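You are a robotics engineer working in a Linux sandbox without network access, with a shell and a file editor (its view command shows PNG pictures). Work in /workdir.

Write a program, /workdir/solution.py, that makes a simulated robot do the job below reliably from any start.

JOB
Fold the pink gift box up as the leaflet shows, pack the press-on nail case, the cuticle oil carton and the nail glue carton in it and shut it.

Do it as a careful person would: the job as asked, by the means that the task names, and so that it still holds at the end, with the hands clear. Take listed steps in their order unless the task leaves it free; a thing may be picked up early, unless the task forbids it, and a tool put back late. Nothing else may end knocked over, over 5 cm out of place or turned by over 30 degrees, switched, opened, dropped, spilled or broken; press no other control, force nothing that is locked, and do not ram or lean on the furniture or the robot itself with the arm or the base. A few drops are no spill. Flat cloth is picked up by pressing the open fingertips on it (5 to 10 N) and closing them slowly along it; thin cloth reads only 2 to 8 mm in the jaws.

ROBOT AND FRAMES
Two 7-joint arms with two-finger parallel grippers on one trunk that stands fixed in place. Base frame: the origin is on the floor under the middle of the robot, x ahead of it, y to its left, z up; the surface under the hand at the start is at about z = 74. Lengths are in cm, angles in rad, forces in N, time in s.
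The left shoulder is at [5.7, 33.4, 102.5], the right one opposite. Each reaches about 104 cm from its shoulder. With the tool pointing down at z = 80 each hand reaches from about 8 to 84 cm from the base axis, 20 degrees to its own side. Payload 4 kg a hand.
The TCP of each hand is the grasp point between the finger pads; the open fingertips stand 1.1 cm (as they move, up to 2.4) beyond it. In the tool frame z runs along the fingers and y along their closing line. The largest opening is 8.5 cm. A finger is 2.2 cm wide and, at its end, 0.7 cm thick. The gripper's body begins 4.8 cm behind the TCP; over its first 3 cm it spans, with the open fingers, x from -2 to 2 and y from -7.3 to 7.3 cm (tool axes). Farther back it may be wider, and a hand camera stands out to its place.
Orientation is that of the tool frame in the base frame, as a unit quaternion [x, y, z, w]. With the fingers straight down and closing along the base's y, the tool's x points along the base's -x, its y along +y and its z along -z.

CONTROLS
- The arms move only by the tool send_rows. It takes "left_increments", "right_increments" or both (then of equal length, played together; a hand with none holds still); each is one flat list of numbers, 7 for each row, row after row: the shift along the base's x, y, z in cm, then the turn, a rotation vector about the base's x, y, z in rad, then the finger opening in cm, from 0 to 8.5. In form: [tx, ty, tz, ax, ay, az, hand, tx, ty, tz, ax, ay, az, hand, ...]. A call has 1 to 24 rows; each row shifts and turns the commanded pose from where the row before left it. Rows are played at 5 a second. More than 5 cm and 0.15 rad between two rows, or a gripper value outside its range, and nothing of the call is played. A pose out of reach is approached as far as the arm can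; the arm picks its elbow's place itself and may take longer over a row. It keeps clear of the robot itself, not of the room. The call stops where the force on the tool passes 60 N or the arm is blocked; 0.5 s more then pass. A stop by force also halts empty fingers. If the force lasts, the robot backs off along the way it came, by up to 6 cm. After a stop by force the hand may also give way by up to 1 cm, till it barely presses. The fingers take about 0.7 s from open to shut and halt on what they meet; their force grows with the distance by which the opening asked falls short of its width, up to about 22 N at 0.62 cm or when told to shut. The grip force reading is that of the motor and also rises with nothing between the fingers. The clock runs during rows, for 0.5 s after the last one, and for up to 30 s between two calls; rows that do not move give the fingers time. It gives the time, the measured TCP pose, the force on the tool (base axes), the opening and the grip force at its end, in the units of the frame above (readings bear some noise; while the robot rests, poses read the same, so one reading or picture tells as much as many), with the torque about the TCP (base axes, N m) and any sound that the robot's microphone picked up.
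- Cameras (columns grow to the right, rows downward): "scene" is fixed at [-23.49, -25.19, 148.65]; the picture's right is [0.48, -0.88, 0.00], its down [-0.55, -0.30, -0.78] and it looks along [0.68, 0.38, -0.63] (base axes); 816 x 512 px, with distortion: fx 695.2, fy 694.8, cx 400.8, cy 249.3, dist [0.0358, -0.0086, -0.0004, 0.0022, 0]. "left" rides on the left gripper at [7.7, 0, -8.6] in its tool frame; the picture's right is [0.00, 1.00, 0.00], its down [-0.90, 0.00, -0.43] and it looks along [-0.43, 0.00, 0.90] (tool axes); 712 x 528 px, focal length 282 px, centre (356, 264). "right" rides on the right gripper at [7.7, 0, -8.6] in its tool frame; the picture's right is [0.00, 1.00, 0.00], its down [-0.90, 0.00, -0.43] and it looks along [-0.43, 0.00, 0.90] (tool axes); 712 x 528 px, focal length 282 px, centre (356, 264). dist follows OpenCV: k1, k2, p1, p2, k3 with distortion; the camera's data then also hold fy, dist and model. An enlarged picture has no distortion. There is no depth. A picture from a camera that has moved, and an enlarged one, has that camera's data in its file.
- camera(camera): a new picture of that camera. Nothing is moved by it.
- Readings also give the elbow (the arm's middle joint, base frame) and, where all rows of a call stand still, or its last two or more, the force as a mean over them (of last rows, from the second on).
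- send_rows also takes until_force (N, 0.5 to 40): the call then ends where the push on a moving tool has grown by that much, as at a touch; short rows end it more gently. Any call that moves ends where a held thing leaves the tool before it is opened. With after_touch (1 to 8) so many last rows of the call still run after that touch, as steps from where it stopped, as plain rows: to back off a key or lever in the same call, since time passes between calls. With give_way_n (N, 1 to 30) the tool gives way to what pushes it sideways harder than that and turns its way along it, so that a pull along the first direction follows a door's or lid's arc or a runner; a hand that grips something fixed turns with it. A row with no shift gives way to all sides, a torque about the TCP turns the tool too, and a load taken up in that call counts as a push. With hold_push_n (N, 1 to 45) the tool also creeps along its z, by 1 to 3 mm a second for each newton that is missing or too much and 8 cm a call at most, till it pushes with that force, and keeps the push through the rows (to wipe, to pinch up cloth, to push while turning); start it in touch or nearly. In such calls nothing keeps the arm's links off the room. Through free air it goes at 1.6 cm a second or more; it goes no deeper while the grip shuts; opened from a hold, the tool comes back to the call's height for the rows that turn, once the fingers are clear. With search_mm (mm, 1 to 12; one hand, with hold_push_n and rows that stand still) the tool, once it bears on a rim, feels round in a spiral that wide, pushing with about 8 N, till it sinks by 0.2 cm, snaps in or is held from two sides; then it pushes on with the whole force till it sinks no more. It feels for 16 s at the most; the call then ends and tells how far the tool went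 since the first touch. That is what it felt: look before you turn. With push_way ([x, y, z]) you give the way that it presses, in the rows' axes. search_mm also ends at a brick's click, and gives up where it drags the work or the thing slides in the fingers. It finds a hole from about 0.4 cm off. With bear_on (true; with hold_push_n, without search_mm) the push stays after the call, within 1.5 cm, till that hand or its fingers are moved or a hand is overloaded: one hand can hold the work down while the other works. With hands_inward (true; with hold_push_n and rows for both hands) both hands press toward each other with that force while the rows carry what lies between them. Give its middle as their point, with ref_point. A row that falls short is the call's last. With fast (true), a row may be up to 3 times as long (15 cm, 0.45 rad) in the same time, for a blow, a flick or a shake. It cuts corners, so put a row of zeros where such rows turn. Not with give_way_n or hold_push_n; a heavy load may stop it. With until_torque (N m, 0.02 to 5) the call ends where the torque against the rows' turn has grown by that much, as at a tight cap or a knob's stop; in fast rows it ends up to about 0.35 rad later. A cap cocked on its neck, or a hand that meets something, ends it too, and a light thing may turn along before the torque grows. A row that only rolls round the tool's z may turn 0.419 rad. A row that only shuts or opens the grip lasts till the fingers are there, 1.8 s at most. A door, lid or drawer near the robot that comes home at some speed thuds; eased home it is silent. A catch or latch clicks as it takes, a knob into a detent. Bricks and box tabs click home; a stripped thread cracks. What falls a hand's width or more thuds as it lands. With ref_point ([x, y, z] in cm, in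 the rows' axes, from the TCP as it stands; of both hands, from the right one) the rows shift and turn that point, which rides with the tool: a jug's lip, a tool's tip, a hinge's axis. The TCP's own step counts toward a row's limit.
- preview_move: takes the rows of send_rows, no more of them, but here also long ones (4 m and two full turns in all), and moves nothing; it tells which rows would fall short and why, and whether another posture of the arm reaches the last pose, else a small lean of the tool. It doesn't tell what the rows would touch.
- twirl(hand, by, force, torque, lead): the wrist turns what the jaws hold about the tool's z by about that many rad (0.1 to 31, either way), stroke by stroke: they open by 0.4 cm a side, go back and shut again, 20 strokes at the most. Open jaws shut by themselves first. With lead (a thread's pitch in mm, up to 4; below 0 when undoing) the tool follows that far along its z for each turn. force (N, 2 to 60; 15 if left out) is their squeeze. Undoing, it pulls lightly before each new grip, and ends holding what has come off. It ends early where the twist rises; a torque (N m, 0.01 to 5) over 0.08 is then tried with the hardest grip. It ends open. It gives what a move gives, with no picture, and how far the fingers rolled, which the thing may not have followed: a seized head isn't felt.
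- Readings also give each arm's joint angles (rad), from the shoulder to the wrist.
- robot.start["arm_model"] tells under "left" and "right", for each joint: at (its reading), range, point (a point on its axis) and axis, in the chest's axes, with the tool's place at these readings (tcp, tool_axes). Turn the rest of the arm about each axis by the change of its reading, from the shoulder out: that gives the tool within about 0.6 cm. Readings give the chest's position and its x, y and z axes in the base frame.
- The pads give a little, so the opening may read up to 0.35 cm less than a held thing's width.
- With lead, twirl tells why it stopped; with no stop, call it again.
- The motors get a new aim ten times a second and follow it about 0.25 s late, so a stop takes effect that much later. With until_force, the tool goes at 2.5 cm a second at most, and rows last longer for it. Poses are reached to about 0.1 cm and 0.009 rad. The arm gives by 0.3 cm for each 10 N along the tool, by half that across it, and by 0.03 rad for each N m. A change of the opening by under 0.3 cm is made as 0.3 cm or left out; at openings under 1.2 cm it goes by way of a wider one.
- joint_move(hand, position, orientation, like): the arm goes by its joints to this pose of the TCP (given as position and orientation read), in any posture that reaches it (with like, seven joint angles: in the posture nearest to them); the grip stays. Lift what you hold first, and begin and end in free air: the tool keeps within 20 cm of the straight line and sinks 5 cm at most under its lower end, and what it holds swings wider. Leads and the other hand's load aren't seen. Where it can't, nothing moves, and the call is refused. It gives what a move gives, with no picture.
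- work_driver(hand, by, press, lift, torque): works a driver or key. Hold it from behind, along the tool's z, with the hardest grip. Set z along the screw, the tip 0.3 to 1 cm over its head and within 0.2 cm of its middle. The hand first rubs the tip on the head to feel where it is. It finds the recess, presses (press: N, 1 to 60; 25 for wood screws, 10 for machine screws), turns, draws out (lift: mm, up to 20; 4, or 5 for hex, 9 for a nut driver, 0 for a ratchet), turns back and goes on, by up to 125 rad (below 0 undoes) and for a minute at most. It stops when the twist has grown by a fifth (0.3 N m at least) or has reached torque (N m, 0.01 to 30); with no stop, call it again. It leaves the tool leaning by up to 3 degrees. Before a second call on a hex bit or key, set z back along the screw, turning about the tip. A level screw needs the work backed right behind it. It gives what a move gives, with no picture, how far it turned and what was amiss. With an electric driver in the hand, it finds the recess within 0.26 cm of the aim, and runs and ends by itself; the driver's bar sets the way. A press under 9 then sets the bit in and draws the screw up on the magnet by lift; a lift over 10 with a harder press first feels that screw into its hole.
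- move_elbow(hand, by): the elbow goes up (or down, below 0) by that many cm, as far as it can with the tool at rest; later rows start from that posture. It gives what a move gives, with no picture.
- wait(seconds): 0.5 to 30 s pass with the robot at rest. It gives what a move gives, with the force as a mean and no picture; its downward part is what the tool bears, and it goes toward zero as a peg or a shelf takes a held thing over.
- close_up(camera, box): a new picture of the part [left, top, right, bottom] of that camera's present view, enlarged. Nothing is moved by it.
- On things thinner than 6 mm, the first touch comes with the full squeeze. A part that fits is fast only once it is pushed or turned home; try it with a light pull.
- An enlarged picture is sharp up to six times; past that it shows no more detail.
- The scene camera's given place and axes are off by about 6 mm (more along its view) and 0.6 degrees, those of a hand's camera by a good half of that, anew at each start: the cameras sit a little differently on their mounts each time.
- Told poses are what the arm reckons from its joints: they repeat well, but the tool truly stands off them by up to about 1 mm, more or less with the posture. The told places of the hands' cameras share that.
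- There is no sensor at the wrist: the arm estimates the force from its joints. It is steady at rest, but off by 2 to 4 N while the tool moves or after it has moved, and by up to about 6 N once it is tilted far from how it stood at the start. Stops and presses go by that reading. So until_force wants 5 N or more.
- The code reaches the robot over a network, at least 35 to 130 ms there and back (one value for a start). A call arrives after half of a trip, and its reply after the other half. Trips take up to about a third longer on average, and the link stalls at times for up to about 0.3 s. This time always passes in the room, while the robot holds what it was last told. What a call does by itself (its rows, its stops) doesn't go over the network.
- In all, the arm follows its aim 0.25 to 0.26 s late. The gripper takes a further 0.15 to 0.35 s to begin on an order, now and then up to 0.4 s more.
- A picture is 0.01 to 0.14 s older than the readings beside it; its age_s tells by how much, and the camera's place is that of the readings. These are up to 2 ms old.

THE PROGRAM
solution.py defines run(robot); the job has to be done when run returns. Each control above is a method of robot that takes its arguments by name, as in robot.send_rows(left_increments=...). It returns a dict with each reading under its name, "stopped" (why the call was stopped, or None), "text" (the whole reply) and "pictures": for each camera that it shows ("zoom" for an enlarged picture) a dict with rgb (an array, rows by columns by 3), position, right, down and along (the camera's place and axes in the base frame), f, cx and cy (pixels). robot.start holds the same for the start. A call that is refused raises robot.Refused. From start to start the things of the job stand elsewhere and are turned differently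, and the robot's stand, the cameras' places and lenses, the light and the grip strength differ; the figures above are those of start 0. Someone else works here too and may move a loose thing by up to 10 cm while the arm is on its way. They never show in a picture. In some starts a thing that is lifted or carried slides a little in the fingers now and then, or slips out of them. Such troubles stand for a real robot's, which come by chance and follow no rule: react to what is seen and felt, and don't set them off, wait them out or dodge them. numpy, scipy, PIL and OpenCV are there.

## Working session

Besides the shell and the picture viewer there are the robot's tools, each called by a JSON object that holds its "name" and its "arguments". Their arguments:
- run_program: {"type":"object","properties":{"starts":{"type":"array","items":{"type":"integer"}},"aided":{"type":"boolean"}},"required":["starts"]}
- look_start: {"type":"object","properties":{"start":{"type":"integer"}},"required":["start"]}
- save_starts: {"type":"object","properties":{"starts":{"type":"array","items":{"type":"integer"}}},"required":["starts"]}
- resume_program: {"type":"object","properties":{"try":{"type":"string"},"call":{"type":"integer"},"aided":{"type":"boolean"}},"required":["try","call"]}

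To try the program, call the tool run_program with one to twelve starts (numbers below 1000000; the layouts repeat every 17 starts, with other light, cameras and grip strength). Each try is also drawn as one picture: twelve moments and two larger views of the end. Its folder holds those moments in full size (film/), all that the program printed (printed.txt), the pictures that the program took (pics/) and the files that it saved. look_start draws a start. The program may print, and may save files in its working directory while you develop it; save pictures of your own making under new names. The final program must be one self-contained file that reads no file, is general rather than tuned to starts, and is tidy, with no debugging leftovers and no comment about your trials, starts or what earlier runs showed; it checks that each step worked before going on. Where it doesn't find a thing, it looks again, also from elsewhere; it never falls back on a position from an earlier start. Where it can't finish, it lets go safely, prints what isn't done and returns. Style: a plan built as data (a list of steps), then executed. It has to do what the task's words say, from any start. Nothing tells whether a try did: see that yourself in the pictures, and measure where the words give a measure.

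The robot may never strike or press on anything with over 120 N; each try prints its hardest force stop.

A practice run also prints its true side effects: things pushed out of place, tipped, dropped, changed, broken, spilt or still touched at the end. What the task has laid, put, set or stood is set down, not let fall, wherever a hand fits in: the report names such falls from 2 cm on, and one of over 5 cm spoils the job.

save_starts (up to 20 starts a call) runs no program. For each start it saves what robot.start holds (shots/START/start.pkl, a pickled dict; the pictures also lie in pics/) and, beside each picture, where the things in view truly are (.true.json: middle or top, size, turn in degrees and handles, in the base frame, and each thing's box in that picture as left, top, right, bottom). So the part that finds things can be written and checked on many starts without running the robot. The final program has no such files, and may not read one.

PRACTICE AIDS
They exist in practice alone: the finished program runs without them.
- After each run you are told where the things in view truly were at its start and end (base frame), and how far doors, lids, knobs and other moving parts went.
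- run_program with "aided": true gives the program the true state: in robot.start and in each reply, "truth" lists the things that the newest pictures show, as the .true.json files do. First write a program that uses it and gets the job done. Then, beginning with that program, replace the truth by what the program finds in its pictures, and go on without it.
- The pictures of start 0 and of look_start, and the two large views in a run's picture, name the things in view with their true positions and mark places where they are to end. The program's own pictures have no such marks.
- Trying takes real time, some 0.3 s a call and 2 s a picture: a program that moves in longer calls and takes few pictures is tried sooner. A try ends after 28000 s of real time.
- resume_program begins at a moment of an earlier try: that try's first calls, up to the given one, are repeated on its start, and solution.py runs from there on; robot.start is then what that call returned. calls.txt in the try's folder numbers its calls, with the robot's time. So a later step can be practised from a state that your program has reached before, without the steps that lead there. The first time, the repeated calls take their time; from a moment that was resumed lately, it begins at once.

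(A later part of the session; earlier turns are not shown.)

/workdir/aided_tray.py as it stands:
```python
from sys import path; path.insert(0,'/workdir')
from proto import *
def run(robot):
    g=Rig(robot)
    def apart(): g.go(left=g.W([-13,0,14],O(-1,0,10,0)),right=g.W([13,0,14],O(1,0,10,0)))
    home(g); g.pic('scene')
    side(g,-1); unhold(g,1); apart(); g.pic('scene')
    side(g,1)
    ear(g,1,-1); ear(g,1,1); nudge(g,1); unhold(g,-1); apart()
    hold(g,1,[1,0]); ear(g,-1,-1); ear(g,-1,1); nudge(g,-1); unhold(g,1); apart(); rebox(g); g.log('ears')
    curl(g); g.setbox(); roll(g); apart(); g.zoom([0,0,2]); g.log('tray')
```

```bash
cd /workdir; cat src/i_pack.py src/j_shut.py src/k_plan.py; cat mk.sh lg.sh debug.py off.py
```

```text
# ---------------------------------------------------------------- packing

Thing = namedtuple("Thing", "name length width height slot hue levels")
BOARD = 0.8
SLOT_Y = 0.45
THINGS = [
    Thing("press-on nail case", 8.8, 4.8, 1.7, -3.9, "darkness", np.arange(0.4, 0.76, 0.04)),
    Thing("cuticle oil carton", 8.4, 2.2, 2.0, 1.0, "yellowness", (0.15, 0.22)),
    Thing("nail glue carton", 7.0, 2.8, 1.7, 4.9, "greenness", (0.15, 0.22)),
]


def spot(view, thing, bottom):
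    """The frame of a thing that lies at this height, with y along its length, and how far its size is off."""
    best = None, math.inf
    for level in thing.levels:
        mask = cv2.morphologyEx(np.uint8(view.seen & (getattr(view, thing.hue) > level)), cv2.MORPH_CLOSE, disc(2))
        for contour in cv2.findContours(mask, cv2.RETR_LIST, cv2.CHAIN_APPROX_SIMPLE)[0]:
            hull = cv2.convexHull(contour)[:, 0]
            if cv2.contourArea(hull) < 150:
                continue
            area, shared = cv2.intersectConvexConvex(
                *(np.float32(view.on_plane(hull, bottom + height)[:, :2]) for height in (0, thing.height)))
            if area > 0:
                (x, y), (across, along), yaw = cv2.minAreaRect(shared)
                misfit = abs(max(across, along) - thing.length) + abs(min(across, along) - thing.width)
                misfit += 2 * (1 - area / (across * along))
                if misfit < best[1] and 15 < x < 75 and abs(y) < 48:
                    best = Frame(x, y, yaw + 90 * (across > along)), misfit
    return best


def find(job, thing):
    """Looks over the table from one place after another till the thing is seen."""
    for x, y in (42, -16), (42, -28), (42, -5), (52, -14), (32, -14):
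        job.arms.station(RIGHT, BASE.pose((x, y, 24), facing(90, 8, -90)))
        frame, misfit = spot(job.view(RIGHT), thing, BOARD)
        if misfit < 1.0:
            return frame
    raise Trouble(f"the {thing.name} is not to be seen")


def pick(job, thing):
    """Takes a thing across its width. Returns how far below the TCP its bottom then is."""
    arms, frame = job.arms, find(job, thing)

    def at(height, opening, back=0.0):
        ahead = frame.child(0, 0, wrap(frame.yaw + 75, 180) - 75 - frame.yaw)
        return ahead.pose((0, -back, height), facing(90), thing.width)._replace(opening=opening)

    wide = thing.width + 1.5
    for _ in range(3):
        arms.swing(RIGHT, at(13, wide, 1.5))
        before, (frame, misfit) = frame, spot(job.view(RIGHT), thing, BOARD)
        if misfit > 1.0:
            raise Trouble(f"the {thing.name} has moved")
        if math.dist(before[:2], frame[:2]) < 1.5:
            break
    arms.move(RIGHT, [at(7, wide), at(4, wide)])
    arms.feel(RIGHT, at(-1, wide), step=0.35)
    support = BASE.tip(arms.measured(RIGHT))[2]
    if support > BOARD + 0.5:
        raise Trouble(f"the fingers do not get round the {thing.name}")
    arms.move(RIGHT, [at(support + 0.55, wide)])
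    arms.shift(RIGHT, opening=thing.width - 0.45, still=4)
    if arms.width(RIGHT) < thing.width - 0.38:
        raise Trouble(f"the {thing.name} is not between the fingers")
    return overhang(thing.width) + 0.55


def pack(job, thing):
    """Carries a thing low over the table and the side wall and sets it down in the box."""
    arms, depth = job.arms, pick(job, thing)

    def at(x, bottom):
        return Pose(job.box.frame.to_base((x, SLOT_Y, bottom + depth)), spin(job.box.frame.yaw) @ facing(90), arms.aim[RIGHT].opening)

    lifted = Pose(np.r_[arms.aim[RIGHT].point[:2], TABLE + 3.5 + depth], *arms.aim[RIGHT][1:])
    arms.move(RIGHT, [lifted, at(14, 3.5)], step=2.5)
    job.view(RIGHT)
    job.confirm(LEFT)
    arms.move(RIGHT, [at(12, 4.9), at(thing.slot, 4.9)], step=2)
    arms.feel(RIGHT, at(thing.slot, -0.5), step=0.35)
    arms.shift(RIGHT, (0, 0, 0.1), opening=thing.width + 0.45, still=3)


def is_packed(job, thing):
    frame, misfit = min((spot(view, thing, CARD) for view in job.views), key=lambda found: found[1])
    if misfit > 1.5:
        return False
    corners = job.box.frame.from_base(frame.to_base(
        [(x * thing.width / 2, y * thing.length / 2, 0) for x in (-1, 1) for y in (-1, 1)]))
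    return np.all(np.abs(corners[:, :2] - (thing.slot, SLOT_Y)) < (thing.width / 2 + 1, 5.3))


# ---------------------------------------------------------------- shutting

def on_lid(wall, lid, along, off=CARD / 2):
    """The y and z of a point on the lid's outer face, with the back wall and the lid at these angles."""
    def way(angle):
        return heading(angle)[:2]

    return np.array([6.15, 0.15]) + 4.29 * way(wall) + along * way(wall + lid) + off * way(wall + lid - 90)


def on_flap(lid, flap):
    """The y and z of a point on the flap's outer face, with the back wall upright."""
    return on_lid(90, lid, 11.28, 0) + 2.4 * heading(90 + lid + flap)[:2] + CARD / 2 * heading(lid + flap)[:2]


def shut_lid(job):
    """One hand swings the lid over from behind while the other steers the flap in and presses the lid home."""
    arms = job.arms
    job.hold(job.box.frame, Stance(RIGHT, 1, -6.4, 90, 25, -90), height=4.3)
    frame = job.box.frame

    def behind(y, z, lean=0):
        return frame.pose((-1, y, z), about((0, 1, 0), -10) @ pitched(facing(90), -lean), edge=-1)

    def before(y, z, lean=12, aside=10, x=1):
        return frame.pose((x, y, z), about((0, 1, 0), aside) @ pitched(facing(90), lean), edge=1)

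    start = on_lid(job.box.angles["back wall"] - 5, 0, 11.28)
    job.come(LEFT, behind(*start + (1, 8)))
    arms.move(LEFT, [behind(*start + (1, -1))])
    arms.move(LEFT, [behind(*on_lid(wall, lid, 11.28) + (0.05, -1)) for wall, lid in ((60, 10), (75, 12), (88, 14))]
              + [behind(*on_lid(90, lid, along), lean) for lid, along, lean in ((22, 7, 10), (30, 3.5, 20), (40, 1.8, 27))],
              step=1)
    arms.move(LEFT, [behind(*on_lid(90, lid, 1.7, 0), 27) for lid in (50, 58)], step=0.5)
    arms.bear(LEFT, 18)
    arms.move(RIGHT, [before(-5.8, 5.5, 25, 0), before(-9, 6.5, 25, 0), before(*on_flap(63, 50) + (-1, 0.8))])
    arms.move(RIGHT, [before(*on_flap(*stage)) for stage in ((63, 65), (63, 85), (63, 104), (69, 104))], step=0.3)
    arms.move(LEFT, [behind(*on_lid(90, 85, 1.7, -0.45), 6)])
    arms.move(RIGHT, [before(-7, 5.2), before(-7.5, 8.5, x=3), before(-3.0, 8.5, 0, 12, 5)])
    arms.move(RIGHT, [before(-3.0, 5.2, 0, 12, 5)], step=0.6)
    arms.bear(RIGHT, 20)
    arms.move(LEFT, [behind(5, 6, 5), behind(7, 10, 10)], step=1.5)
    job.retire(LEFT)
    arms.move(RIGHT, [before(-3.0, 8, 0, 12, 5)], step=0.5)


def is_shut(job):
    """Looks at the box from the side to see whether the lid lies level with the walls."""
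    job.arms.move(RIGHT, [job.box.frame.pose((19, 0, 11), facing(180, 38, 0))])
    views = [job.view(RIGHT)]
    job.retire(RIGHT)
    gaps = np.arange(0, 30, 2)
    costs = [mismatch(job.box.folded({"back wall": 88, "lid": 92 - gap}), views) for gap in gaps]
    return gaps[np.argmin(costs)] < 6


# ---------------------------------------------------------------- the plan

Crease = namedtuple("Crease", "least usual")
Step = namedtuple("Step", "name action arguments creases base check", defaults=((), {}, "floor", None))
ATTEMPTS = 4


def plan(job):
    """The steps of the leaflet, beginning with the side wall that has more room."""
    frame = upright(job.box.frame)
    hand = min(NAMES, key=lambda hand: job.room.awkwardness(frame, side_stances(hand))[0])
    first = hand if frame is job.box.frame else -hand

    def side(side, ears):
        return {f"{NAMES[side]} side": Crease(82, 88), f"{NAMES[side]} front ear": ears, f"{NAMES[side]} back ear": ears}

    return [
        Step(f"raising the {NAMES[first]} side", fold_side, (first,), side(first, Crease(-90, -30))),
        Step("making room for the tray", slide, (first, TRAY_STANCES), check=has_room),
        Step(f"raising the {NAMES[-first]} side", fold_side, (-first,), side(-first, Crease(-90, -30))),
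        Step("folding in the left ears", fold_ears, (LEFT,), side(LEFT, Crease(65, 85))),
        Step("folding in the right ears", fold_ears, (RIGHT,), side(RIGHT, Crease(65, 85))),
        Step("raising the front wall", raise_front_wall, (), {"front wall": Crease(28, 42), "wall top": Crease(8, 32)}),
        Step("locking the front wall", lock_front_wall, (),
             {"front wall": Crease(83, 89), "wall top": Crease(0, 93), "inner wall": Crease(0, 87)}, check=tabs_are_home),
        Step("making room for the lid", slide, (RIGHT, LID_STANCES), check=has_room),
        Step("creasing the back wall", crease_back_wall, (), {"back wall": Crease(34, 44)}, "back wall"),
        Step("folding the left wing", fold_wing, (LEFT,), {"left wing": Crease(86, 93)}, "back wall"),
        Step("folding the flap", fold_flap, (), {"flap": Crease(44, 55)}, "back wall"),
        Step("folding the right wing", fold_wing, (RIGHT,), {"right wing": Crease(86, 93)}, "back wall"),
        Step("setting the tray down", set_tray_down, (), {"back wall": Crease(25, 44)}),
        *(Step(f"packing the {thing.name}", pack, (thing,), check=is_packed) for thing in THINGS),
        Step("shutting the lid", shut_lid, (),
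             {"back wall": Crease(78, 88), "lid": Crease(75, 92), "flap": Crease(0, 88)}, check=is_shut),
    ]


def worked(job, step):
    """Looks at the box and tells whether the step is done."""
    usual = {name: crease.usual for name, crease in step.creases.items()}
    job.look(job.box.folded(usual)._replace(base=step.base), list(usual))
    folded = all(job.box.angles[name] >= crease.least for name, crease in step.creases.items())
    return folded and job.box.base == step.base and (not step.check or step.check(job, *step.arguments))


def carry_out(job, step):
    for _ in range(ATTEMPTS):
        try:
            step.action(job, *step.arguments)
        except Trouble as trouble:
            print(f"{step.name}: {trouble}")
        job.withdraw()
        if worked(job, step):
            return
        print(f"{step.name}: not done yet")
    raise Trouble(f"{step.name} did not work")


def run(robot):
    job = Job(robot)
    job.survey()
    for step in plan(job):
        carry_out(job, step)
# sh mk.sh [STOP-prefix] [run call]
cd /workdir
{ cat src/*.py; echo; if [ -n "$2" ]; then echo "FROM=('$2',$3)"; else echo "FROM=None"; fi; echo "STOP='$1'"; cat debug.py; } > solution.py
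python -c "import solution"
# sh lg.sh RUN 'step prefix' : compact log of one step
awk -v p="== $2" 'index($0,"==")==1{on=(index($0,p)==1)} on' /workdir/runs/$1*/log.txt | sed 's/ q\[[^]]*\]//g; s/  */ /g; s/<carry_out//; s/; the commanded.*//' | cut -c1-150


# ======== development only
import pickle, sys, time, traceback
sys.path.insert(0, '/workdir')
from clear import gap as _gap
np.set_printoptions(precision=2, suppress=True, linewidth=170)
_SH={'left side':'Ls','right side':'Rs','left front ear':'Lfe','right front ear':'Rfe','left back ear':'Lbe','right back ear':'Rbe','front wall':'fw','wall top':'wt','inner wall':'iw','back wall':'bw','lid':'lid','flap':'flap','left wing':'Lw','right wing':'Rw'}
_TN={'flap':'lid flap','left wing':'left lid wing','right wing':'right lid wing'}
class Spy:
    def __init__(s, r):
        s.r=r; s.start=r.start; s.Refused=r.Refused; s.n=0; s.T={}; s.log=[]; s.views=[]; s.gap=(9,0); s.prev={}; s.fmax=(0,0); s.last=r.start; s.states={}; s.step=''; s.heard=''; s.first=None
        s.note(r.start)
    def note(s,r):
        s.T.update({t['name']:t for t in r.get('truth',[])})
    def __getattr__(s,name):
        f=getattr(s.r,name)
        def call(**k):
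            try: r=f(**k)
            except s.Refused as e:
                s.log.append(f'{s.n} REFUSED {name} {e}'); print('  refused',name,str(e)[:150]); raise
            s.n+=1; s.note(r)
            if 'left_position' in r:
                s.last=r; P={h:(np.array(r[h+'_position']),Rotation.from_quat(r[h+'_orientation']).as_matrix(),max(0,r[h+'_grip_width'])) for h in ('left','right')}
                g=_gap(P['left'],P['right']) if np.linalg.norm(P['left'][0]-P['right'][0])<25 else 9
                s.gap=min(s.gap,(round(g,1),s.n))
                F=JOB.box.frame if JOB else BASE; txt=''
                for h in P:
                    if h+'_increments' in k or k.get('hand')==h or name=='wait':
                        fo=spin(-F.yaw)@r[h+'_wrist_force']; s.fmax=max(s.fmax,(round(np.linalg.norm(fo)),s.n))
                        txt+=f" {h[0]}{F.tip(Pose(*P[h]))} F{np.round(fo,0)} w{r[h+'_grip_width']}/{r[h+'_grip_force']} q{np.round(r[h+'_joint angles'],1).tolist()}"
                extra=[l for l in r['text'].split('\n') if 'heard' in l or 'short' in l or 'reach' in l]
                st=sys._getframe(1); names=[]
                while st: names.append(st.f_code.co_name); st=st.f_back
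                s.log.append(f"{s.n} {'<'.join(n for n in names[:5] if n not in ('play','move','carry_out','<lambda>'))} {txt} gap{g:.1f} {r['stopped'] or ''} {extra or ''}")
                if extra and 'heard' in extra[0]: s.heard=getattr(s,'heard','')+f' {s.n}:'+extra[0][7:]
            return r
        return call
JOB=None
_view=Job.view
def view(job,hand):
    v=_view(job,hand); s=job.arms.robot
    s.views.append(dict(n=s.n,step=s.step,hand=hand,reading={k:x for k,x in job.arms.reading.items() if k not in('pictures','truth')},aim={h:tuple(a) for h,a in job.arms.aim.items()},truth=dict(s.T),box=(tuple(job.box.frame),dict(job.box.angles),job.box.base),err=job.cameras[hand].error.copy(),by=sys._getframe(1).f_code.co_name))
    return v
Job.view=view
def report(job,tag):
    s=job.arms.robot; out=''
    for k,v in _SH.items():
        t=s.T.get('pink gift box '+_TN.get(k,k)); e=job.box.angles.get(k,0)
        now=(round(t['now']) if t else None,round(e))
        p=s.prev.get(k,(0 if t else None,0))
        if abs(now[1]-p[1])>1 or t and abs(now[0]-(p[0] or 0))>1: s.prev[k]=now; out+=f' {v}={now[0]}/{now[1]}' if t else f' {v}~{now[1]}'
    b=s.T.get('pink gift box'); F=job.box.frame
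    if b:
        c=np.array(b['centre']) if job.box.base=='floor' else None
        out+=f" err{F.from_base(c)[:2] if c is not None else ''}{wrap(b['yaw']-F.yaw):.0f}"
    if tag.startswith('pack'):
        for th in THINGS:
            if th.name in tag and th.name in s.T: t=s.T[th.name]; out+=f" item{F.from_base(t['centre'])}{wrap(t['yaw']-F.yaw+90*(th.width<4),180):.0f}"
    print(f"#{s.n} {tag[:22]}:{out} @{F.x:.0f},{F.y:.0f},{F.yaw:.0f} g{s.gap} F{s.fmax}{getattr(s,'heard','')}".replace('np.float64',''))
    s.gap=(9,0); s.fmax=(0,0); s.heard=''
    s.states[s.n]=dict(box=(tuple(job.box.frame),dict(job.box.angles),job.box.base),err={h:c.error for h,c in job.cameras.items()},room=job.room and job.room.__dict__,aim={h:tuple(a) for h,a in job.arms.aim.items()},extra={k:v for k,v in job.__dict__.items() if k in ('things',)},next=tag,clicks=job.arms.clicks,first=s.__dict__.get('first'))
_carry=carry_out
def carry_out(job,step):
    global JOB
    JOB=job; s=job.arms.robot; s.step=step.name
    if RESUME and SKIP[0]:
        if step.name==RESUME['next']: SKIP[0]=False
        return
    if STOP and step.name.startswith(STOP): raise SystemExit
    s.log.append('== '+step.name)
    try: _carry(job,step)
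    finally: report(job,step.name)
_survey=Job.survey
def survey(job):
    global JOB
    JOB=job
    if RESUME and SKIP[0]:
        R=RESUME; job.box=Box(Frame(*R['box'][0]),R['box'][1],R['box'][2]); job.room=Room.__new__(Room); job.room.__dict__=R['room']
        for h in NAMES: job.cameras[h].error=R['err'][h]; job.arms.aim[h]=Pose(*R['aim'][h])
        job.arms.clicks=R.get('clicks',2); job.arms.robot.n=FROM[1]; job.arms.robot.first=R['first']
        return
    _survey(job); report(job,'survey')
Job.survey=survey
RESUME=FROM and pickle.load(open(f'/workdir/runs/{FROM[0]}/dbg.pkl','rb'))['states'][FROM[1]]; SKIP=[True]
_run=run
def run(robot):
    s=Spy(robot); t=time.time()
    try: _run(s)
    except SystemExit: pass
    except Exception: print(''.join(traceback.format_exc().splitlines(True)[-5:]))
    finally:
        open('log.txt','w').write('\n'.join(s.log)); pickle.dump(dict(views=s.views,states=s.states),open('dbg.pkl','wb'))
        print(f"calls {s.n} t {s.last['t']:.0f} real {time.time()-t:.0f}")
import pickle,time,glob,os,sys
for f in sorted(glob.glob('/workdir/src/*.py')): exec(compile(open(f).read(),f,'exec'))
np.set_printoptions(precision=2,suppress=True,linewidth=170)
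class FakeRobot:
    def __init__(s,r): s.start=r
def mkview(cams,h,r):
    A=Arms(FakeRobot(r)); return View(cams[h],r['pictures'][NAMES[h]],A,h)
def draw(v,shape=None):
    im=np.clip(v.rgb*190,0,255).astype(np.uint8)[...,::-1].copy(); im[~v.seen]//=2
    if shape is not None:
        for o in v.outlines(shape): cv2.polylines(im,[np.int32(o*16)],True,(0,160,0),1,cv2.LINE_AA,4)
    return im
def tile(ims,cols,w=None,out='/workdir/pics/s.png'):
    if w: ims=[cv2.resize(i,(w,int(i.shape[0]*w/i.shape[1])),interpolation=cv2.INTER_AREA) for i in ims]
    ims=ims+[ims[0]*0]*(-len(ims)%cols)
    cv2.imwrite(out,np.vstack([np.hstack(ims[k:k+cols]) for k in range(0,len(ims),cols)]))
import json
from PIL import Image
class FakeArms(Arms):
    def __init__(s,reading,aim): s.reading=reading; s.aim={h:Pose(*a) for h,a in aim.items()}
def load(run):
    d=glob.glob(f'/workdir/runs/{run}*')[0]; D=pickle.load(open(d+'/dbg.pkl','rb')); D['dir']=d
    files=sorted(f for f in glob.glob(d+'/pics/*.png') if not f.split('/')[-1].startswith('000') and ('left' in f or 'right' in f))
    files.sort(key=lambda f:int(f.split('/')[-1].split('_')[0]))
    for m,f in zip(D['views'][::-1],files[::-1]): m['file']=f
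    return D
def getview(m,err=None):
    p=json.load(open(m['file'][:-4]+'.json')); p['rgb']=np.array(Image.open(m['file']).convert('RGB'))
    c=Camera(); c.error=m['err'] if err is None else err
    return View(c,p,FakeArms(m['reading'],m['aim']),m['hand'])
def getbox(m): return Box(Frame(*m['box'][0]),m['box'][1],m['box'][2])
TN={'flap':'lid flap','left wing':'left lid wing','right wing':'right lid wing'}
def truebox(m):
    T=m['truth']; A={k:T['pink gift box '+TN.get(k,k)]['now'] for k in PANELS if 'pink gift box '+TN.get(k,k) in T}; b=T['pink gift box']
    if b['tilt']<20: return Box(Frame(*b['centre'][:2],b['yaw']),A,'floor')
    c=np.array(T['pink gift box back wall']['pivot'])-spin(b['yaw'])@[0,6.15,0]
    return Box(Frame(*c[:2],b['yaw']),A,'back wall')
```

```bash
cd /workdir; sh lg.sh 052_start0 'locking' | head -48; echo; sh lg.sh 052_start7 'locking' | head -40
```

```text
== locking the front wall
175 swing<come<hold l[-14.49 6.08 22.07] F[ 1. -0. -1.] w0.0/18.1 gap9.0 
176 swing<come<hold l[-14.43 6.1 22.07] F[ 1. -1. 0.] w0.0/17.4 gap9.0 
177 come<hold<lock_front_wall l[-1.5 2.51 7.22] F[-1. 1. 3.] w0.0/17.9 gap12.6 
178 hold<lock_front_wall l[-1.58 2.55 5.27] F[1. 0. 2.] w0.0/17.5 gap13.4 
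179 feel<hold<lock_front_wall l[-1.6 2.52 0.76] F[1. 0. 2.] w0.0/12.6 gap9.0 stopped in row 14 (left hand): the force on the tool changed by as much a
180 shift<bear<hold l[-1.53 2.57 0.7 ] F[-2. -5. 25.] w0.0/12.5 gap9.0 
182 swing<come<lock_front_wall r[12.26 3.39 22.53] F[ 1. -0. 1.] w6.05/0.0 gap9.0 
183 come<lock_front_wall r[ 4.23 -16.81 8.32] F[-0. -0. 1.] w6.05/0.0 gap11.5 
184 lock_front_wall r[ 4.28 -16.87 4.76] F[-1. 0. 1.] w6.05/0.1 gap11.3 
185 lock_front_wall r[ 4.31 -4.8 4.38] F[ 0. -0. 4.] w5.85/0.4 gap5.6 
186 insist<lock_front_wall r[ 4.36 -4.28 3.63] F[ 1. -0. 6.] w5.12/1.3 gap5.4 
187 insist<lock_front_wall r[ 4.33 -4.35 3.18] F[ 2. -3. 7.] w3.95/3.5 gap5.5 
188 insist<lock_front_wall r[ 4.21 -4.54 2.65] F[-0. -2. 7.] w3.08/2.8 gap5.6 
189 insist<lock_front_wall r[ 4.18 -4.69 2.34] F[1. 0. 8.] w2.75/2.7 gap4.8 
190 insist<lock_front_wall r[ 4.17 -4.93 1.96] F[-1. 1. 2.] w2.27/3.3 gap4.9 stopped in row 2 (right hand): the held thing left the tool
191 insist<lock_front_wall r[ 4.17 -4.95 1.95] F[-1. 3. 8.] w2.25/2.9 gap5.0 
192 insist<lock_front_wall r[ 4.18 -5.07 1.97] F[-2. 4. 8.] w2.08/13.1 gap5.2 
193 shift<rise<lock_front_wall l[-1.47 2.44 5.76] F[0. 2. 0.] w0.0/17.9 gap3.5 
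194 lock_front_wall l[-4.19 -4.38 0.37] F[ 1. 2. 20.] w6.35/4.9 gap3.2 
195 insist<lock_front_wall l[-4.25 -4.03 0.49] F[-0. 3. 17.] w4.25/9.5 gap3.2 
196 insist<lock_front_wall l[-4.25 -4.67 0.54] F[ 0. 4. 19.] w3.0/11.3 gap3.2 
197 insist<lock_front_wall l[-4.26 -5.14 0.53] F[ 0. 7. 21.] w2.25/17.4 r[ 4.21 -5.36 2.01] F[-1. 3. 8.] w1.85/16.8 gap3.2 
198 insist<lock_front_wall r[ 4.36 -5.89 1.48] F[ 1. -0. 1.] w3.05/0.0 gap3.1 
199 lock_front_wall r[ 4.31 -5.87 6.99] F[-0. -1. 1.] w3.05/0.0 gap6.0 
200 lock_front_wall r[ 4.13 -5.83 5.94] F[-0. -0. 2.] w0.0/16.4 gap5.1 
201 feel<lock_front_wall r[ 4.07 -5.75 5.16] F[-1. -0. 3.] w0.0/16.2 gap4.5 stopped in row 7 (right hand): the force on the tool changed by as much as
202 shift<lock_front_wall l[-4.26 -5.33 0.58] F[ 1. -1. 5.] w1.85/18.2 gap4.5 
203 shift<lock_front_wall r[ 4.07 -5.77 5.12] F[ 4. -6. 28.] w0.0/11.8 gap4.5 
204 shift<lock_front_wall l[-4.28 -5.32 0.58] F[-1. -1. 5.] w1.8/21.7 gap4.5 
205 wait<lock_front_wall<run l[-4.29 -5.32 0.57] F[-1. -1. 4.] w1.75/22.1 r[ 4.04 -5.75 5.13] F[ 4. -5. 28.] w0.0/12.6 gap4.5 
206 shift<lock_front_wall l[-4.31 -5.38 0.66] F[1. 1. 1.] w3.05/0.0 gap4.5 
207 shift<rise<retire r[ 4.14 -5.81 9.94] F[-0. -0. 0.] w0.0/15.9 gap5.9 
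208 retire<withdraw r[12.32 5.86 22.03] F[-0. 1. 1.] w0.0/15.9 gap9.0 
209 station<retire<withdraw r[12.37 6. 21.95] F[-0. -1. -0.] w0.0/15.5 gap9.0 
210 feel<let_go<withdraw l[-4.27 -5.25 0.6 ] F[1. 1. 2.] w3.05/2.0 gap9.0 stopped in row 2 (left hand): the force on the tool changed by as much as wa
211 shift<let_go<withdraw l[-4.32 -5.26 0.65] F[1. 1. 0.] w4.08/0.6 gap9.0 
212 shift<rise<retire l[-4.35 -5.24 9.89] F[-0. 0. -2.] w4.15/2.2 gap16.4 
213 retire<withdraw l[-14.56 8.91 21.95] F[ 2. -0. -1.] w2.88/14.3 gap9.0 
214 station<retire<withdraw l[-14.46 8.74 21.94] F[ 0. 2. -1.] w1.45/22.1 gap9.0 

== locking the front wall
157 swing<come<hold l[-14.54 5.75 22.01] F[-1. -2. 0.] w0.0/27.5 gap9.0 
158 swing<come<hold l[-14.5 5.83 22.04] F[-2. -2. 1.] w0.0/27.3 gap9.0 
159 come<hold<lock_front_wall l[-1.54 2.49 7.28] F[-2. -3. 0.] w0.0/27.4 gap12.8 
160 hold<lock_front_wall l[-1.5 2.43 5.24] F[-1. -2. 1.] w0.0/26.8 gap13.4 
161 feel<hold<lock_front_wall l[-1.47 2.48 0.78] F[-2. -2. 2.] w0.0/24.1 gap9.0 stopped in row 14 (left hand): the force on the tool changed by as muc
162 shift<bear<hold l[-1.45 2.52 0.7 ] F[-7. -8. 25.] w0.0/24.0 gap9.0 
164 swing<come<lock_front_wall r[12.12 3.45 22.65] F[-1. -2. -2.] w6.05/0.1 gap9.0 
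165 come<lock_front_wall r[ 4.31 -16.91 8.28] F[-1. -2. -2.] w6.05/0.0 gap11.6 
166 lock_front_wall r[ 4.27 -16.9 4.79] F[-1. -2. 0.] w6.05/0.0 gap11.3 
167 lock_front_wall r[ 4.26 -4.91 4.35] F[-1. -6. 4.] w5.64/1.0 gap5.5 
168 insist<lock_front_wall r[ 4.26 -4.42 3.61] F[-1. -5. 4.] w5.04/1.3 gap5.3 
169 insist<lock_front_wall r[ 4.37 -4.45 2.96] F[-0. -6. 2.] w3.77/4.2 gap5.5 
170 insist<lock_front_wall r[ 4.29 -4.65 2.48] F[ 1. -6. 3.] w3.19/2.7 gap5.7 
171 insist<lock_front_wall r[ 4.3 -4.9 2.17] F[ 0. -6. 4.] w2.59/2.7 gap4.9 
172 insist<lock_front_wall r[ 4.27 -5.17 1.85] F[-0. -6. 5.] w2.09/4.2 gap5.1 
173 insist<lock_front_wall r[ 4.24 -5.51 1.62] F[-1. -4. 2.] w1.44/4.4 gap5.3 
174 shift<rise<lock_front_wall l[-1.56 2.37 5.73] F[-1. -1. 0.] w0.0/27.2 gap3.7 
175 lock_front_wall l[-4.33 -4.38 0.39] F[-2. -1. 18.] w6.24/5.3 gap3.4 
176 insist<lock_front_wall l[-4.36 -4.15 0.49] F[-5. -2. 20.] w3.91/10.5 gap3.4 
177 insist<lock_front_wall l[-4.33 -4.74 0.52] F[-6. -1. 22.] w2.71/16.1 gap3.3 
178 insist<lock_front_wall l[-4.31 -5.64 0.57] F[-4. -3. 25.] w0.91/26.0 r[ 4.29 -5.62 1.5 ] F[-1. 1. -0.] w0.91/20.7 gap3.2 
179 insist<lock_front_wall r[ 4.26 -5.73 1.57] F[-1. -3. -1.] w3.0/0.1 gap3.2 
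180 lock_front_wall r[ 4.25 -5.73 7.04] F[-1. -4. -1.] w3.0/0.0 gap6.1 
181 lock_front_wall r[ 4.07 -5.7 6.05] F[-2. -3. 1.] w0.0/25.9 gap5.2 
182 feel<lock_front_wall r[ 4.04 -5.73 5.31] F[-3. -3. 3.] w0.0/25.7 gap4.7 stopped in row 6 (right hand): the force on the tool changed by as much as
183 shift<lock_front_wall l[-4.32 -5.68 0.62] F[-2. -3. 3.] w1.2/3.6 gap4.6 
184 shift<lock_front_wall r[ 4.05 -5.51 5.13] F[ 1. -6. 27.] w0.0/25.3 gap4.5 
185 shift<lock_front_wall l[-4.32 -5.72 0.62] F[-3. -3. 4.] w0.96/26.9 gap4.5 
186 wait<lock_front_wall<run l[-4.32 -5.69 0.61] F[-3. -2. 4.] w0.96/26.5 r[ 4.04 -5.5 5.1 ] F[ 1. -6. 27.] w0.0/24.4 gap4.5 
187 shift<lock_front_wall l[-4.31 -5.63 0.64] F[-2. -2. 0.] w3.05/0.0 gap4.5 ['heard: click, click']
188 shift<rise<retire r[ 4.11 -5.67 9.95] F[-2. -3. -1.] w0.0/25.2 gap5.8 
189 retire<withdraw r[12.39 6.11 21.96] F[-1. -2. -1.] w0.0/26.1 gap9.0 
190 station<retire<withdraw r[12.52 6.17 21.96] F[-2. -2. -3.] w0.0/25.3 gap9.0 
191 shift<rise<retire l[-4.36 -5.62 9.81] F[-1. -1. -1.] w3.05/0.1 gap16.7 
192 retire<withdraw l[-14.51 8.97 21.72] F[-2. -1. 0.] w0.0/24.0 gap9.0 
193 station<retire<withdraw l[-14.34 8.6 21.98] F[-1. -3. 2.] w0.0/24.2 gap9.0 
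```

```bash
cd /workdir; grep -n "def lock" -A70 proto.py | head -130
```

```text
(no output)
```

```bash
cd /workdir; grep -n "^def " proto.py aided_tray.py; ls runs | tail -30; cat runs/052_start0*/printed.txt | head -40; ls runs/052_start0*/ runs/052_start0*/film
```

```text
proto.py:3:def az(s,a): return a if s>0 else 180-a
proto.py:4:def O(s,cam,lean=0,toward=0): return ori(az(s,cam),lean,az(s,toward))
proto.py:5:def M(s,p): return [s*p[0],p[1],p[2]]
proto.py:6:def sync(g,h): g.cmd[h]=g.meas(h)
proto.py:7:def wait(g,t): g.last=g.r.wait(seconds=t); g.n+=1; g.note(g.last)
proto.py:8:def hold(g,s,p,lean=25,press=1.1):
proto.py:13:def unhold(g,s,up=8):
proto.py:15:def home(g):
proto.py:19:def side(g,s,top=163):
proto.py:32:def ear(g,s,e,top=158):
proto.py:45:def fpt(al,be,r,t=0.15):
proto.py:48:def hold2(g,s,p,R,press=1.2):
proto.py:52:def gp(g):
proto.py:55:def curl(g,s=1):
proto.py:69:def rebox(g,cam='scene'):
proto.py:71:def roll(g,s=1,X=4.5):
proto.py:96:def nudge(g,s):
proto.py:100:def RX(a): return Rot.from_euler('x',a,degrees=True).as_matrix()
proto.py:101:def apart(g,y=0,z=14): g.go(left=g.W([-13,y,z],O(-1,0,10,0)),right=g.W([13,y,z],O(1,0,10,0)))
proto.py:102:def tilt(g,s=1,top=92,pre=0.3):
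proto.py:113:def crease(g,s,hinge,out,length,R,R2,top=170,holder=None):
proto.py:127:def lidframe(g):
proto.py:131:def wing(g,s,top=170,holder=None):
proto.py:133:def flap(g,s,top=180,holder=None,X=2):
proto.py:135:def repress(g,h,press=1.2): sync(g,h); g.shift(h,[0,0,-press])
proto.py:136:def crease(g,s,hinge,out,length,R,R2,top=170,holder=None):
proto.py:148:def bear(g,h,n=22):
proto.py:150:def hold3(g,s,p,R):
proto.py:153:def crease(g,s,hinge,out,length,R,R2,top=170,holder=None):
proto.py:167:def crease(g,s,hinge,out,length,R,R2,top=170,holder=None):
proto.py:184:def tipback(g,s=1,th=44):
proto.py:193:def lidpt(b,l,d,t=0.15):
proto.py:195:def close(g,s=-1,b0=44):
proto.py:209:def flappt(b,l,f,r): return lidpt(b,l,11.28,0)+r*np.array([cd(b+l+f),sd(b+l+f)])+0.15*np.array([sd(b+l+f),-cd(b+l+f)])
proto.py:210:def close(g,s=-1,b0=44):
proto.py:237:def bear(g,h,n=25):
proto.py:239:def crease(g,s,hinge,out,length,R,R2,top=170,holder=None,push=13):
proto.py:255:def crease(g,s,hinge,out,length,R,R2,top=170,holder=None):
proto.py:273:def close(g,s=-1,b0=44):
proto.py:300:def pack(g,name,under=0.3):
proto.py:313:def RY(a): return Rot.from_euler('y',a,degrees=True).as_matrix()
proto.py:314:def close(g,s=-1,b0=44,zf=4.6):
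proto.py:333:def close(g,s=-1,b0=44,zf=4.6):
aided_tray.py:3:def run(robot):
028_start11
029_start11
030_start11
031_start11
032_start11
033_start11
034_start11
035_start11
036_start11
037_start11
038_start11
039_start11
040_start11
041_start11
042_start11
043_start11
044_start11
045_start11
046_start11
047_start0
047_start1
047_start7
048_start14
049_start14
050_start14
051_start14
052_start0
052_start1
052_start2
052_start7
#13 survey: err[-0.15  0.05]0 @42,19,-144 g(9, 0) F(2, 1)
raising the right side: not done yet
#58 raising the right side: Rs=89/90 Rfe=-27/-27 Rbe=-27/-27 err[-0.13  0.  ]-0 @43,19,-145 g((1.4), 49) F(25, 42)
#74 making room for the tr: err[-0.01  0.14]-0 @45,14,-85 g(9, 0) F(4, 64)
#98 raising the left side: Ls=88/89 Lfe=-34/-34 Lbe=-34/-34 err[-0.05  0.14]-0 @45,14,-85 g((1.6), 89) F(28, 79)
#124 folding in the left ea: Lfe=84/87 Lbe=84/85 err[-0.09  0.12]-1 @45,14,-84 g((1.1), 111) F(27, 103)
#150 folding in the right e: Rfe=84/85 Rbe=86/86 err[-0.02  0.13]0 @45,14,-84 g((1.3), 137) F(26, 134)
#174 raising the front wall: Rs=87/90 fw=40/39 wt=31/36 iw=5/0 err[-0.08  0.14]0 @46,14,-84 g((2.1), 165) F(25, 165)
#216 locking the front wall: Rs=90/90 Lfe=90/87 Rfe=90/85 fw=89/39 wt=72/36 iw=102/0 bw=-5/0 err[-16.96   3.51]173 @46,14,-84 g((3.1), 198) F(29, 205)
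    job.look(job.box.folded(usual)._replace(base=step.base), list(usual))
    ~~~~~~~~^^^^^^^^^^^^^^^^^^^^^^^^^^^^^^^^^^^^^^^^^^^^^^^^^^^^^^^^^^^^^
  File "solution.py", line 706, in look
    raise Trouble("the box does not look as it should")
<run_path>.Trouble: the box does not look as it should

calls 216 t 484 real 277
runs/052_start0/:
calls.txt
dbg.pkl
film
film.png
log.txt
pics
printed.txt
solution.py

runs/052_start0/film:
00_0s.png
01_36s.png
02_54s.png
03_84s.png
04_107s.png
05_143s.png
06_171s.png
07_213s.png
08_265s.png
09_342s.png
10_404s.png
11_484s.png
```

```bash
cd /workdir; sed -n 45,100p proto.py; for s in 1 2; do sh lg.sh 052_start$s 'locking' | sed -n 12,34p; echo; done
```

```text
def fpt(al,be,r,t=0.15):
    d=lambda a:np.array([-cd(a),sd(a)])
    return np.array([-6.15,0.15])+4.31*d(al)+0.69*d(al+be/2)+r*d(al+be)+t*np.array([-sd(al+be),-cd(al+be)])
def hold2(g,s,p,R,press=1.2):
    h=HAND[s]
    g.go(**{h:g.W([p[0],p[1],9],R)}); g.go(**{h:g.W([p[0],p[1],1.3],R)})
    g.touch(h,[0,0,-2]); g.shift(h,[0,0,-press])
def gp(g):
    from clear import gap
    return f"gap {gap(g.meas('left')+(g.grip['left'],),g.meas('right')+(g.grip['right'],)):.1f}"
def curl(g,s=1):
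    h=HAND[s]; R=O(s,90); off=(1.1,0,0); X=2.0
    P=lambda y,z,R=R,X=X:g.W(M(s,[X,y,z]),R,0,off)
    go=lambda poses,**k:g.path(**{h:poses},**k)
    go([P(-16.4,8),P(-16.4,1)]); g.touch(h,[0,0,-2]); z0=g.tip(h,off=off)[2]
    hold2(g,-s,[-2*s,0],O(-s,90,25,70)); g.log('held '+gp(g),HAND[-s]); hy=g.tip(HAND[-s])[1]
    L=3.6
    go([P(-16.4,z0-0.1)],step=0.5); go([P(-11.15-L,z0-0.1)],step=0.3,still=1); g.log('push',h)
    go([P(-11.15-L*cd(a),z0+L*sd(a)) for a in range(4,41,4)]); g.log('a40',h)
    go([P(y,z) for y,z in ((-13.3,2.85),(-12.6,3.25),(-12,3.55),(-11.2,3.8))],step=0.4); g.log('in',h)
    sh=g.tip(HAND[-s])[1]-hy; print('holder shift',sh)
    R2=O(s,90,20,-90)
    go([P(*(fpt(al,70,2.6)+[sh,0]),R2) for al in (15,30,45,60,75,87)],step=0.6); wait(g,2); g.log('wall '+gp(g),h)
    go([P(*(fpt(al,be,2.6)+[sh,0]),R2) for al,be in ((70,65),(45,50))]+[P(-14,8,R2)]); g.log('rel '+gp(g),h); sync(g,h)
def rebox(g,cam='scene'):
    g.pic(cam); g.setbox()
def roll(g,s=1,X=4.5):
    h=HAND[s]; o=HAND[-s]
    go=lambda poses,**k:g.path(**{h:poses},**k)
    def lg(t,h=h): g.log(f'{t} w{g.last[h+"_grip_width"]} f{g.last[h+"_grip_force"]} {gp(g)}',h)
    def P(y,z,w,lean):   # y,z: inner tip edge of the rear finger
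        R=Rot.from_euler('x',lean,degrees=True).as_matrix()@O(s,0,5,0)
        return g.W(np.array([s*X,y,z])-w/2*np.array([0,cd(lean),sd(lean)]),R,w)
    def A(al,be,w,lean,r=3.4):
        y,z=fpt(al,be,r); return P(y-0.5*min(1,max(0,(200-al-be)/50)),z,w,lean)
    go([P(-14,9,6,20),P(-14,5.5,6,20)],still=2)
    go([A(*a) for a in ((30,40,6,20),(45,50,6,20),(60,55,6,20),(75,65,6,25),(88,75,6,25),(90,90,5.5,25),(90,105,4.8,20))],step=0.6); lg('over')
    for be,lean in ((120,14),(135,6),(147,0),(158,0)):
        y,z=fpt(90,be,3.3); go([P(y,z,(y+6.3)/cd(lean),lean)],step=0.6,still=1); lg(f'{be}')
    go([P(-4.7,1.5,1.6,0)],still=2); lg('pinch')
    R2=O(-s,0,12,0); Q=lambda y,z,w:g.W([-s*4.3,y,z],R2,w)
    unhold(g,-s,7); g.go(**{o:g.W([-s*8,-2,10],R2,6)}); g.path(**{o:[Q(-4.7,7,6),Q(-4.7,0.75,6)]}); lg('other',o)
    g.path(**{o:[Q(-4.6,0.75,3.8),Q(-5.1,0.75,2.4)]},still=2); lg('near',o)
    g.path(**{o:[Q(-5.8,0.75,0)],h:[P(-5.8,1.5,0,0)]},still=5); lg('both',o); lg('both')
    print([l for l in g.last['text'].split('\n') if ':' not in l or 'sound' in l])
    go([P(-4.3,1.5,3,0)],still=2); g.shift(h,[0,0,5.5]); sync(g,h); R=O(s,0,5,0)
    go([g.W([s*X,-5.75,7,],R,0),g.W([s*X,-5.75,5.6],R,0)],still=3); g.touch(h,[0,0,-2]); lg('top'); sync(g,o)
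    g.shift(o,[0,0,0],g=1.25,still=2); lg('loose',o); g.shift(h,[0,0,-1.4],still=3); lg('pressed')
    print([l for l in g.last['text'].split('\n') if ':' not in l or 'sound' in l])
    g.shift(o,[0,0,0],g=0,still=3); lg('tight',o); wait(g,2)
    g.shift(o,[0,0,0],g=3,still=3); g.shift(o,[0,0,8]); sync(g,o); lg('off',o); unhold(g,s,5)
def nudge(g,s):
    h=HAND[s]; R=O(s,0,12,0); P=lambda x,z:g.W([s*x,0,z],R,0,(-1.1,0,0))
    g.path(**{h:[P(10.5,8),P(10.5,2.8),P(7.9,2.8)]},step=1.5); wait(g,2); g.log('nudge',h)
    g.path(**{h:[P(10,2.8),P(10.5,8)]}); g.log('nudged',h)
def RX(a): return Rot.from_euler('x',a,degrees=True).as_matrix()
167 insist<lock_front_wall r[ 4.25 -4.43 3.84] F[-3. 0. 4.] w5.17/1.8 gap5.4 
168 insist<lock_front_wall r[ 4.22 -4.46 3.37] F[-1. -2. 5.] w4.24/5.2 gap5.4 
169 insist<lock_front_wall r[ 4.2 -4.55 3.13] F[-1. -1. 10.] w3.79/7.0 gap5.5 
170 insist<lock_front_wall r[ 4.2 -4.83 2.6 ] F[-0. -2. 5.] w2.88/4.9 gap5.0 
171 insist<lock_front_wall r[ 4.32 -5.03 1.62] F[-2. 3. -2.] w2.37/2.6 gap5.0 stopped in row 2 (right hand): the held thing left the tool
172 insist<lock_front_wall r[ 4.31 -5.03 1.63] F[-2. 5. -2.] w2.37/2.7 gap4.9 
173 insist<lock_front_wall r[ 4.35 -5.19 1.68] F[-1. 4. 2.] w2.09/14.3 gap5.2 
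174 shift<rise<lock_front_wall l[-1.61 2.46 5.74] F[-1. 1. 1.] w0.0/19.8 gap3.5 
175 lock_front_wall l[-4.26 -4.31 0.39] F[-0. 4. 16.] w6.36/5.7 gap3.3 
176 insist<lock_front_wall l[-4.32 -4.19 0.51] F[-1. -1. 21.] w4.28/10.8 gap3.3 
177 insist<lock_front_wall l[-4.33 -4.84 0.52] F[-2. -3. 22.] w2.95/19.7 gap3.2 
178 insist<lock_front_wall l[-4.34 -5.69 0.53] F[-4. -2. 24.] w1.2/15.6 r[ 4.29 -5.86 1.76] F[-2. 3. 4.] w0.92/24.7 gap3.3 
179 insist<lock_front_wall r[ 4.35 -5.79 1.49] F[-1. 1. -2.] w3.04/0.0 gap3.2 
180 lock_front_wall r[ 4.36 -5.79 7.02] F[-3. 0. -2.] w3.04/0.1 gap6.1 
181 lock_front_wall r[ 4.12 -5.73 6.03] F[-2. 1. -1.] w0.0/18.9 gap5.2 
182 feel<lock_front_wall r[ 4.13 -5.67 5.16] F[-2. 1. 0.] w0.0/18.5 gap4.6 stopped in row 7 (right hand): the force on the tool changed by as much as 
183 shift<lock_front_wall l[-4.31 -5.79 0.58] F[ 0. -1. 4.] w1.25/0.1 gap4.6 
184 shift<lock_front_wall r[ 4.1 -5.53 5.06] F[ 4. -2. 17.] w0.0/15.1 gap4.5 
185 shift<lock_front_wall l[-4.36 -5.73 0.61] F[0. 1. 2.] w0.97/25.0 gap4.5 
186 wait<lock_front_wall<run l[-4.38 -5.73 0.61] F[-0. 1. 3.] w0.97/25.2 r[ 4.06 -5.54 5.05] F[ 4. -2. 16.] w0.0/15.2 gap4.5 
187 shift<lock_front_wall l[-4.36 -5.76 0.61] F[-0. 1. 2.] w3.04/0.2 gap4.5 
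188 shift<rise<retire r[ 4.16 -5.71 9.93] F[-3. 0. -2.] w0.0/18.3 gap6.0 
189 retire<withdraw r[12.1 4.45 22.06] F[-1. -0. -3.] w0.0/17.9 gap9.0 

232 insist<lock_front_wall r[ 4.28 -4.44 3.65] F[ 1. -0. 5.] w5.04/2.1 gap5.3 
233 insist<lock_front_wall r[ 4.21 -4.5 3.04] F[ 0. -4. 4.] w3.81/1.4 gap5.4 
234 insist<lock_front_wall r[ 4.19 -4.73 2.56] F[ 1. -3. 4.] w3.11/3.2 gap5.6 
235 insist<lock_front_wall r[ 4.2 -4.98 2.18] F[-0. -2. 4.] w2.69/2.8 gap4.9 
236 insist<lock_front_wall r[ 4.2 -5.2 1.92] F[ 0. -1. 6.] w2.21/4.3 gap5.1 
237 insist<lock_front_wall r[ 4.22 -5.3 1.92] F[-1. -1. 4.] w2.07/25.0 gap5.4 
238 shift<rise<lock_front_wall l[-1.5 2.41 5.85] F[ 0. -0. -2.] w0.0/33.8 gap3.5 
239 lock_front_wall l[-4.22 -4.42 0.42] F[ 3. 1. 16.] w6.16/5.6 gap3.2 
240 insist<lock_front_wall l[-4.28 -4.28 0.51] F[-0. 3. 17.] w4.0/9.5 gap3.2 
241 insist<lock_front_wall l[-4.27 -5.21 0.57] F[-3. -5. 21.] w2.13/24.0 gap3.1 
242 insist<lock_front_wall l[-4.24 -5.75 0.59] F[ 1. 0. 21.] w0.92/28.7 r[ 4.18 -5.7 1.91] F[-1. -1. 6.] w0.92/26.6 gap3.1 
243 insist<lock_front_wall r[ 4.23 -5.79 1.51] F[-1. -1. -1.] w3.05/0.0 gap3.0 
244 lock_front_wall r[ 4.3 -5.83 7.08] F[-1. -0. -3.] w3.05/0.1 gap6.0 
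245 lock_front_wall r[ 4.08 -5.75 6. ] F[-1. 1. -1.] w0.0/30.8 gap5.1 
246 feel<lock_front_wall r[ 4.09 -5.8 5.21] F[-1. 0. 1.] w0.0/30.4 gap4.5 stopped in row 6 (right hand): the force on the tool changed by as much as w
247 shift<lock_front_wall l[-4.27 -5.62 0.63] F[-1. -1. 1.] w1.23/0.5 gap4.5 
248 shift<lock_front_wall r[ 4.06 -5.64 5.04] F[ 6. -4. 21.] w0.0/31.6 gap4.4 ['heard: click, click']
249 shift<lock_front_wall l[-4.26 -5.7 0.63] F[-0. 1. 2.] w0.92/41.6 gap4.4 
250 wait<lock_front_wall<run l[-4.28 -5.7 0.63] F[-0. 1. 2.] w0.92/41.3 r[ 4.04 -5.68 5.02] F[ 5. -4. 21.] w0.0/31.2 gap4.3 
251 shift<lock_front_wall l[-4.3 -5.67 0.61] F[ 0. -0. -1.] w3.0/0.4 gap4.4 
252 shift<rise<retire r[ 4.04 -5.74 9.94] F[ 0. 1. -2.] w0.0/30.1 gap5.8 
253 retire<withdraw r[12.04 5.85 22.06] F[-2. -1. -2.] w0.0/30.9 gap9.0 
254 station<retire<withdraw r[12.21 5.94 21.94] F[-1. 1. -2.] w0.0/30.1 gap9.0 
```

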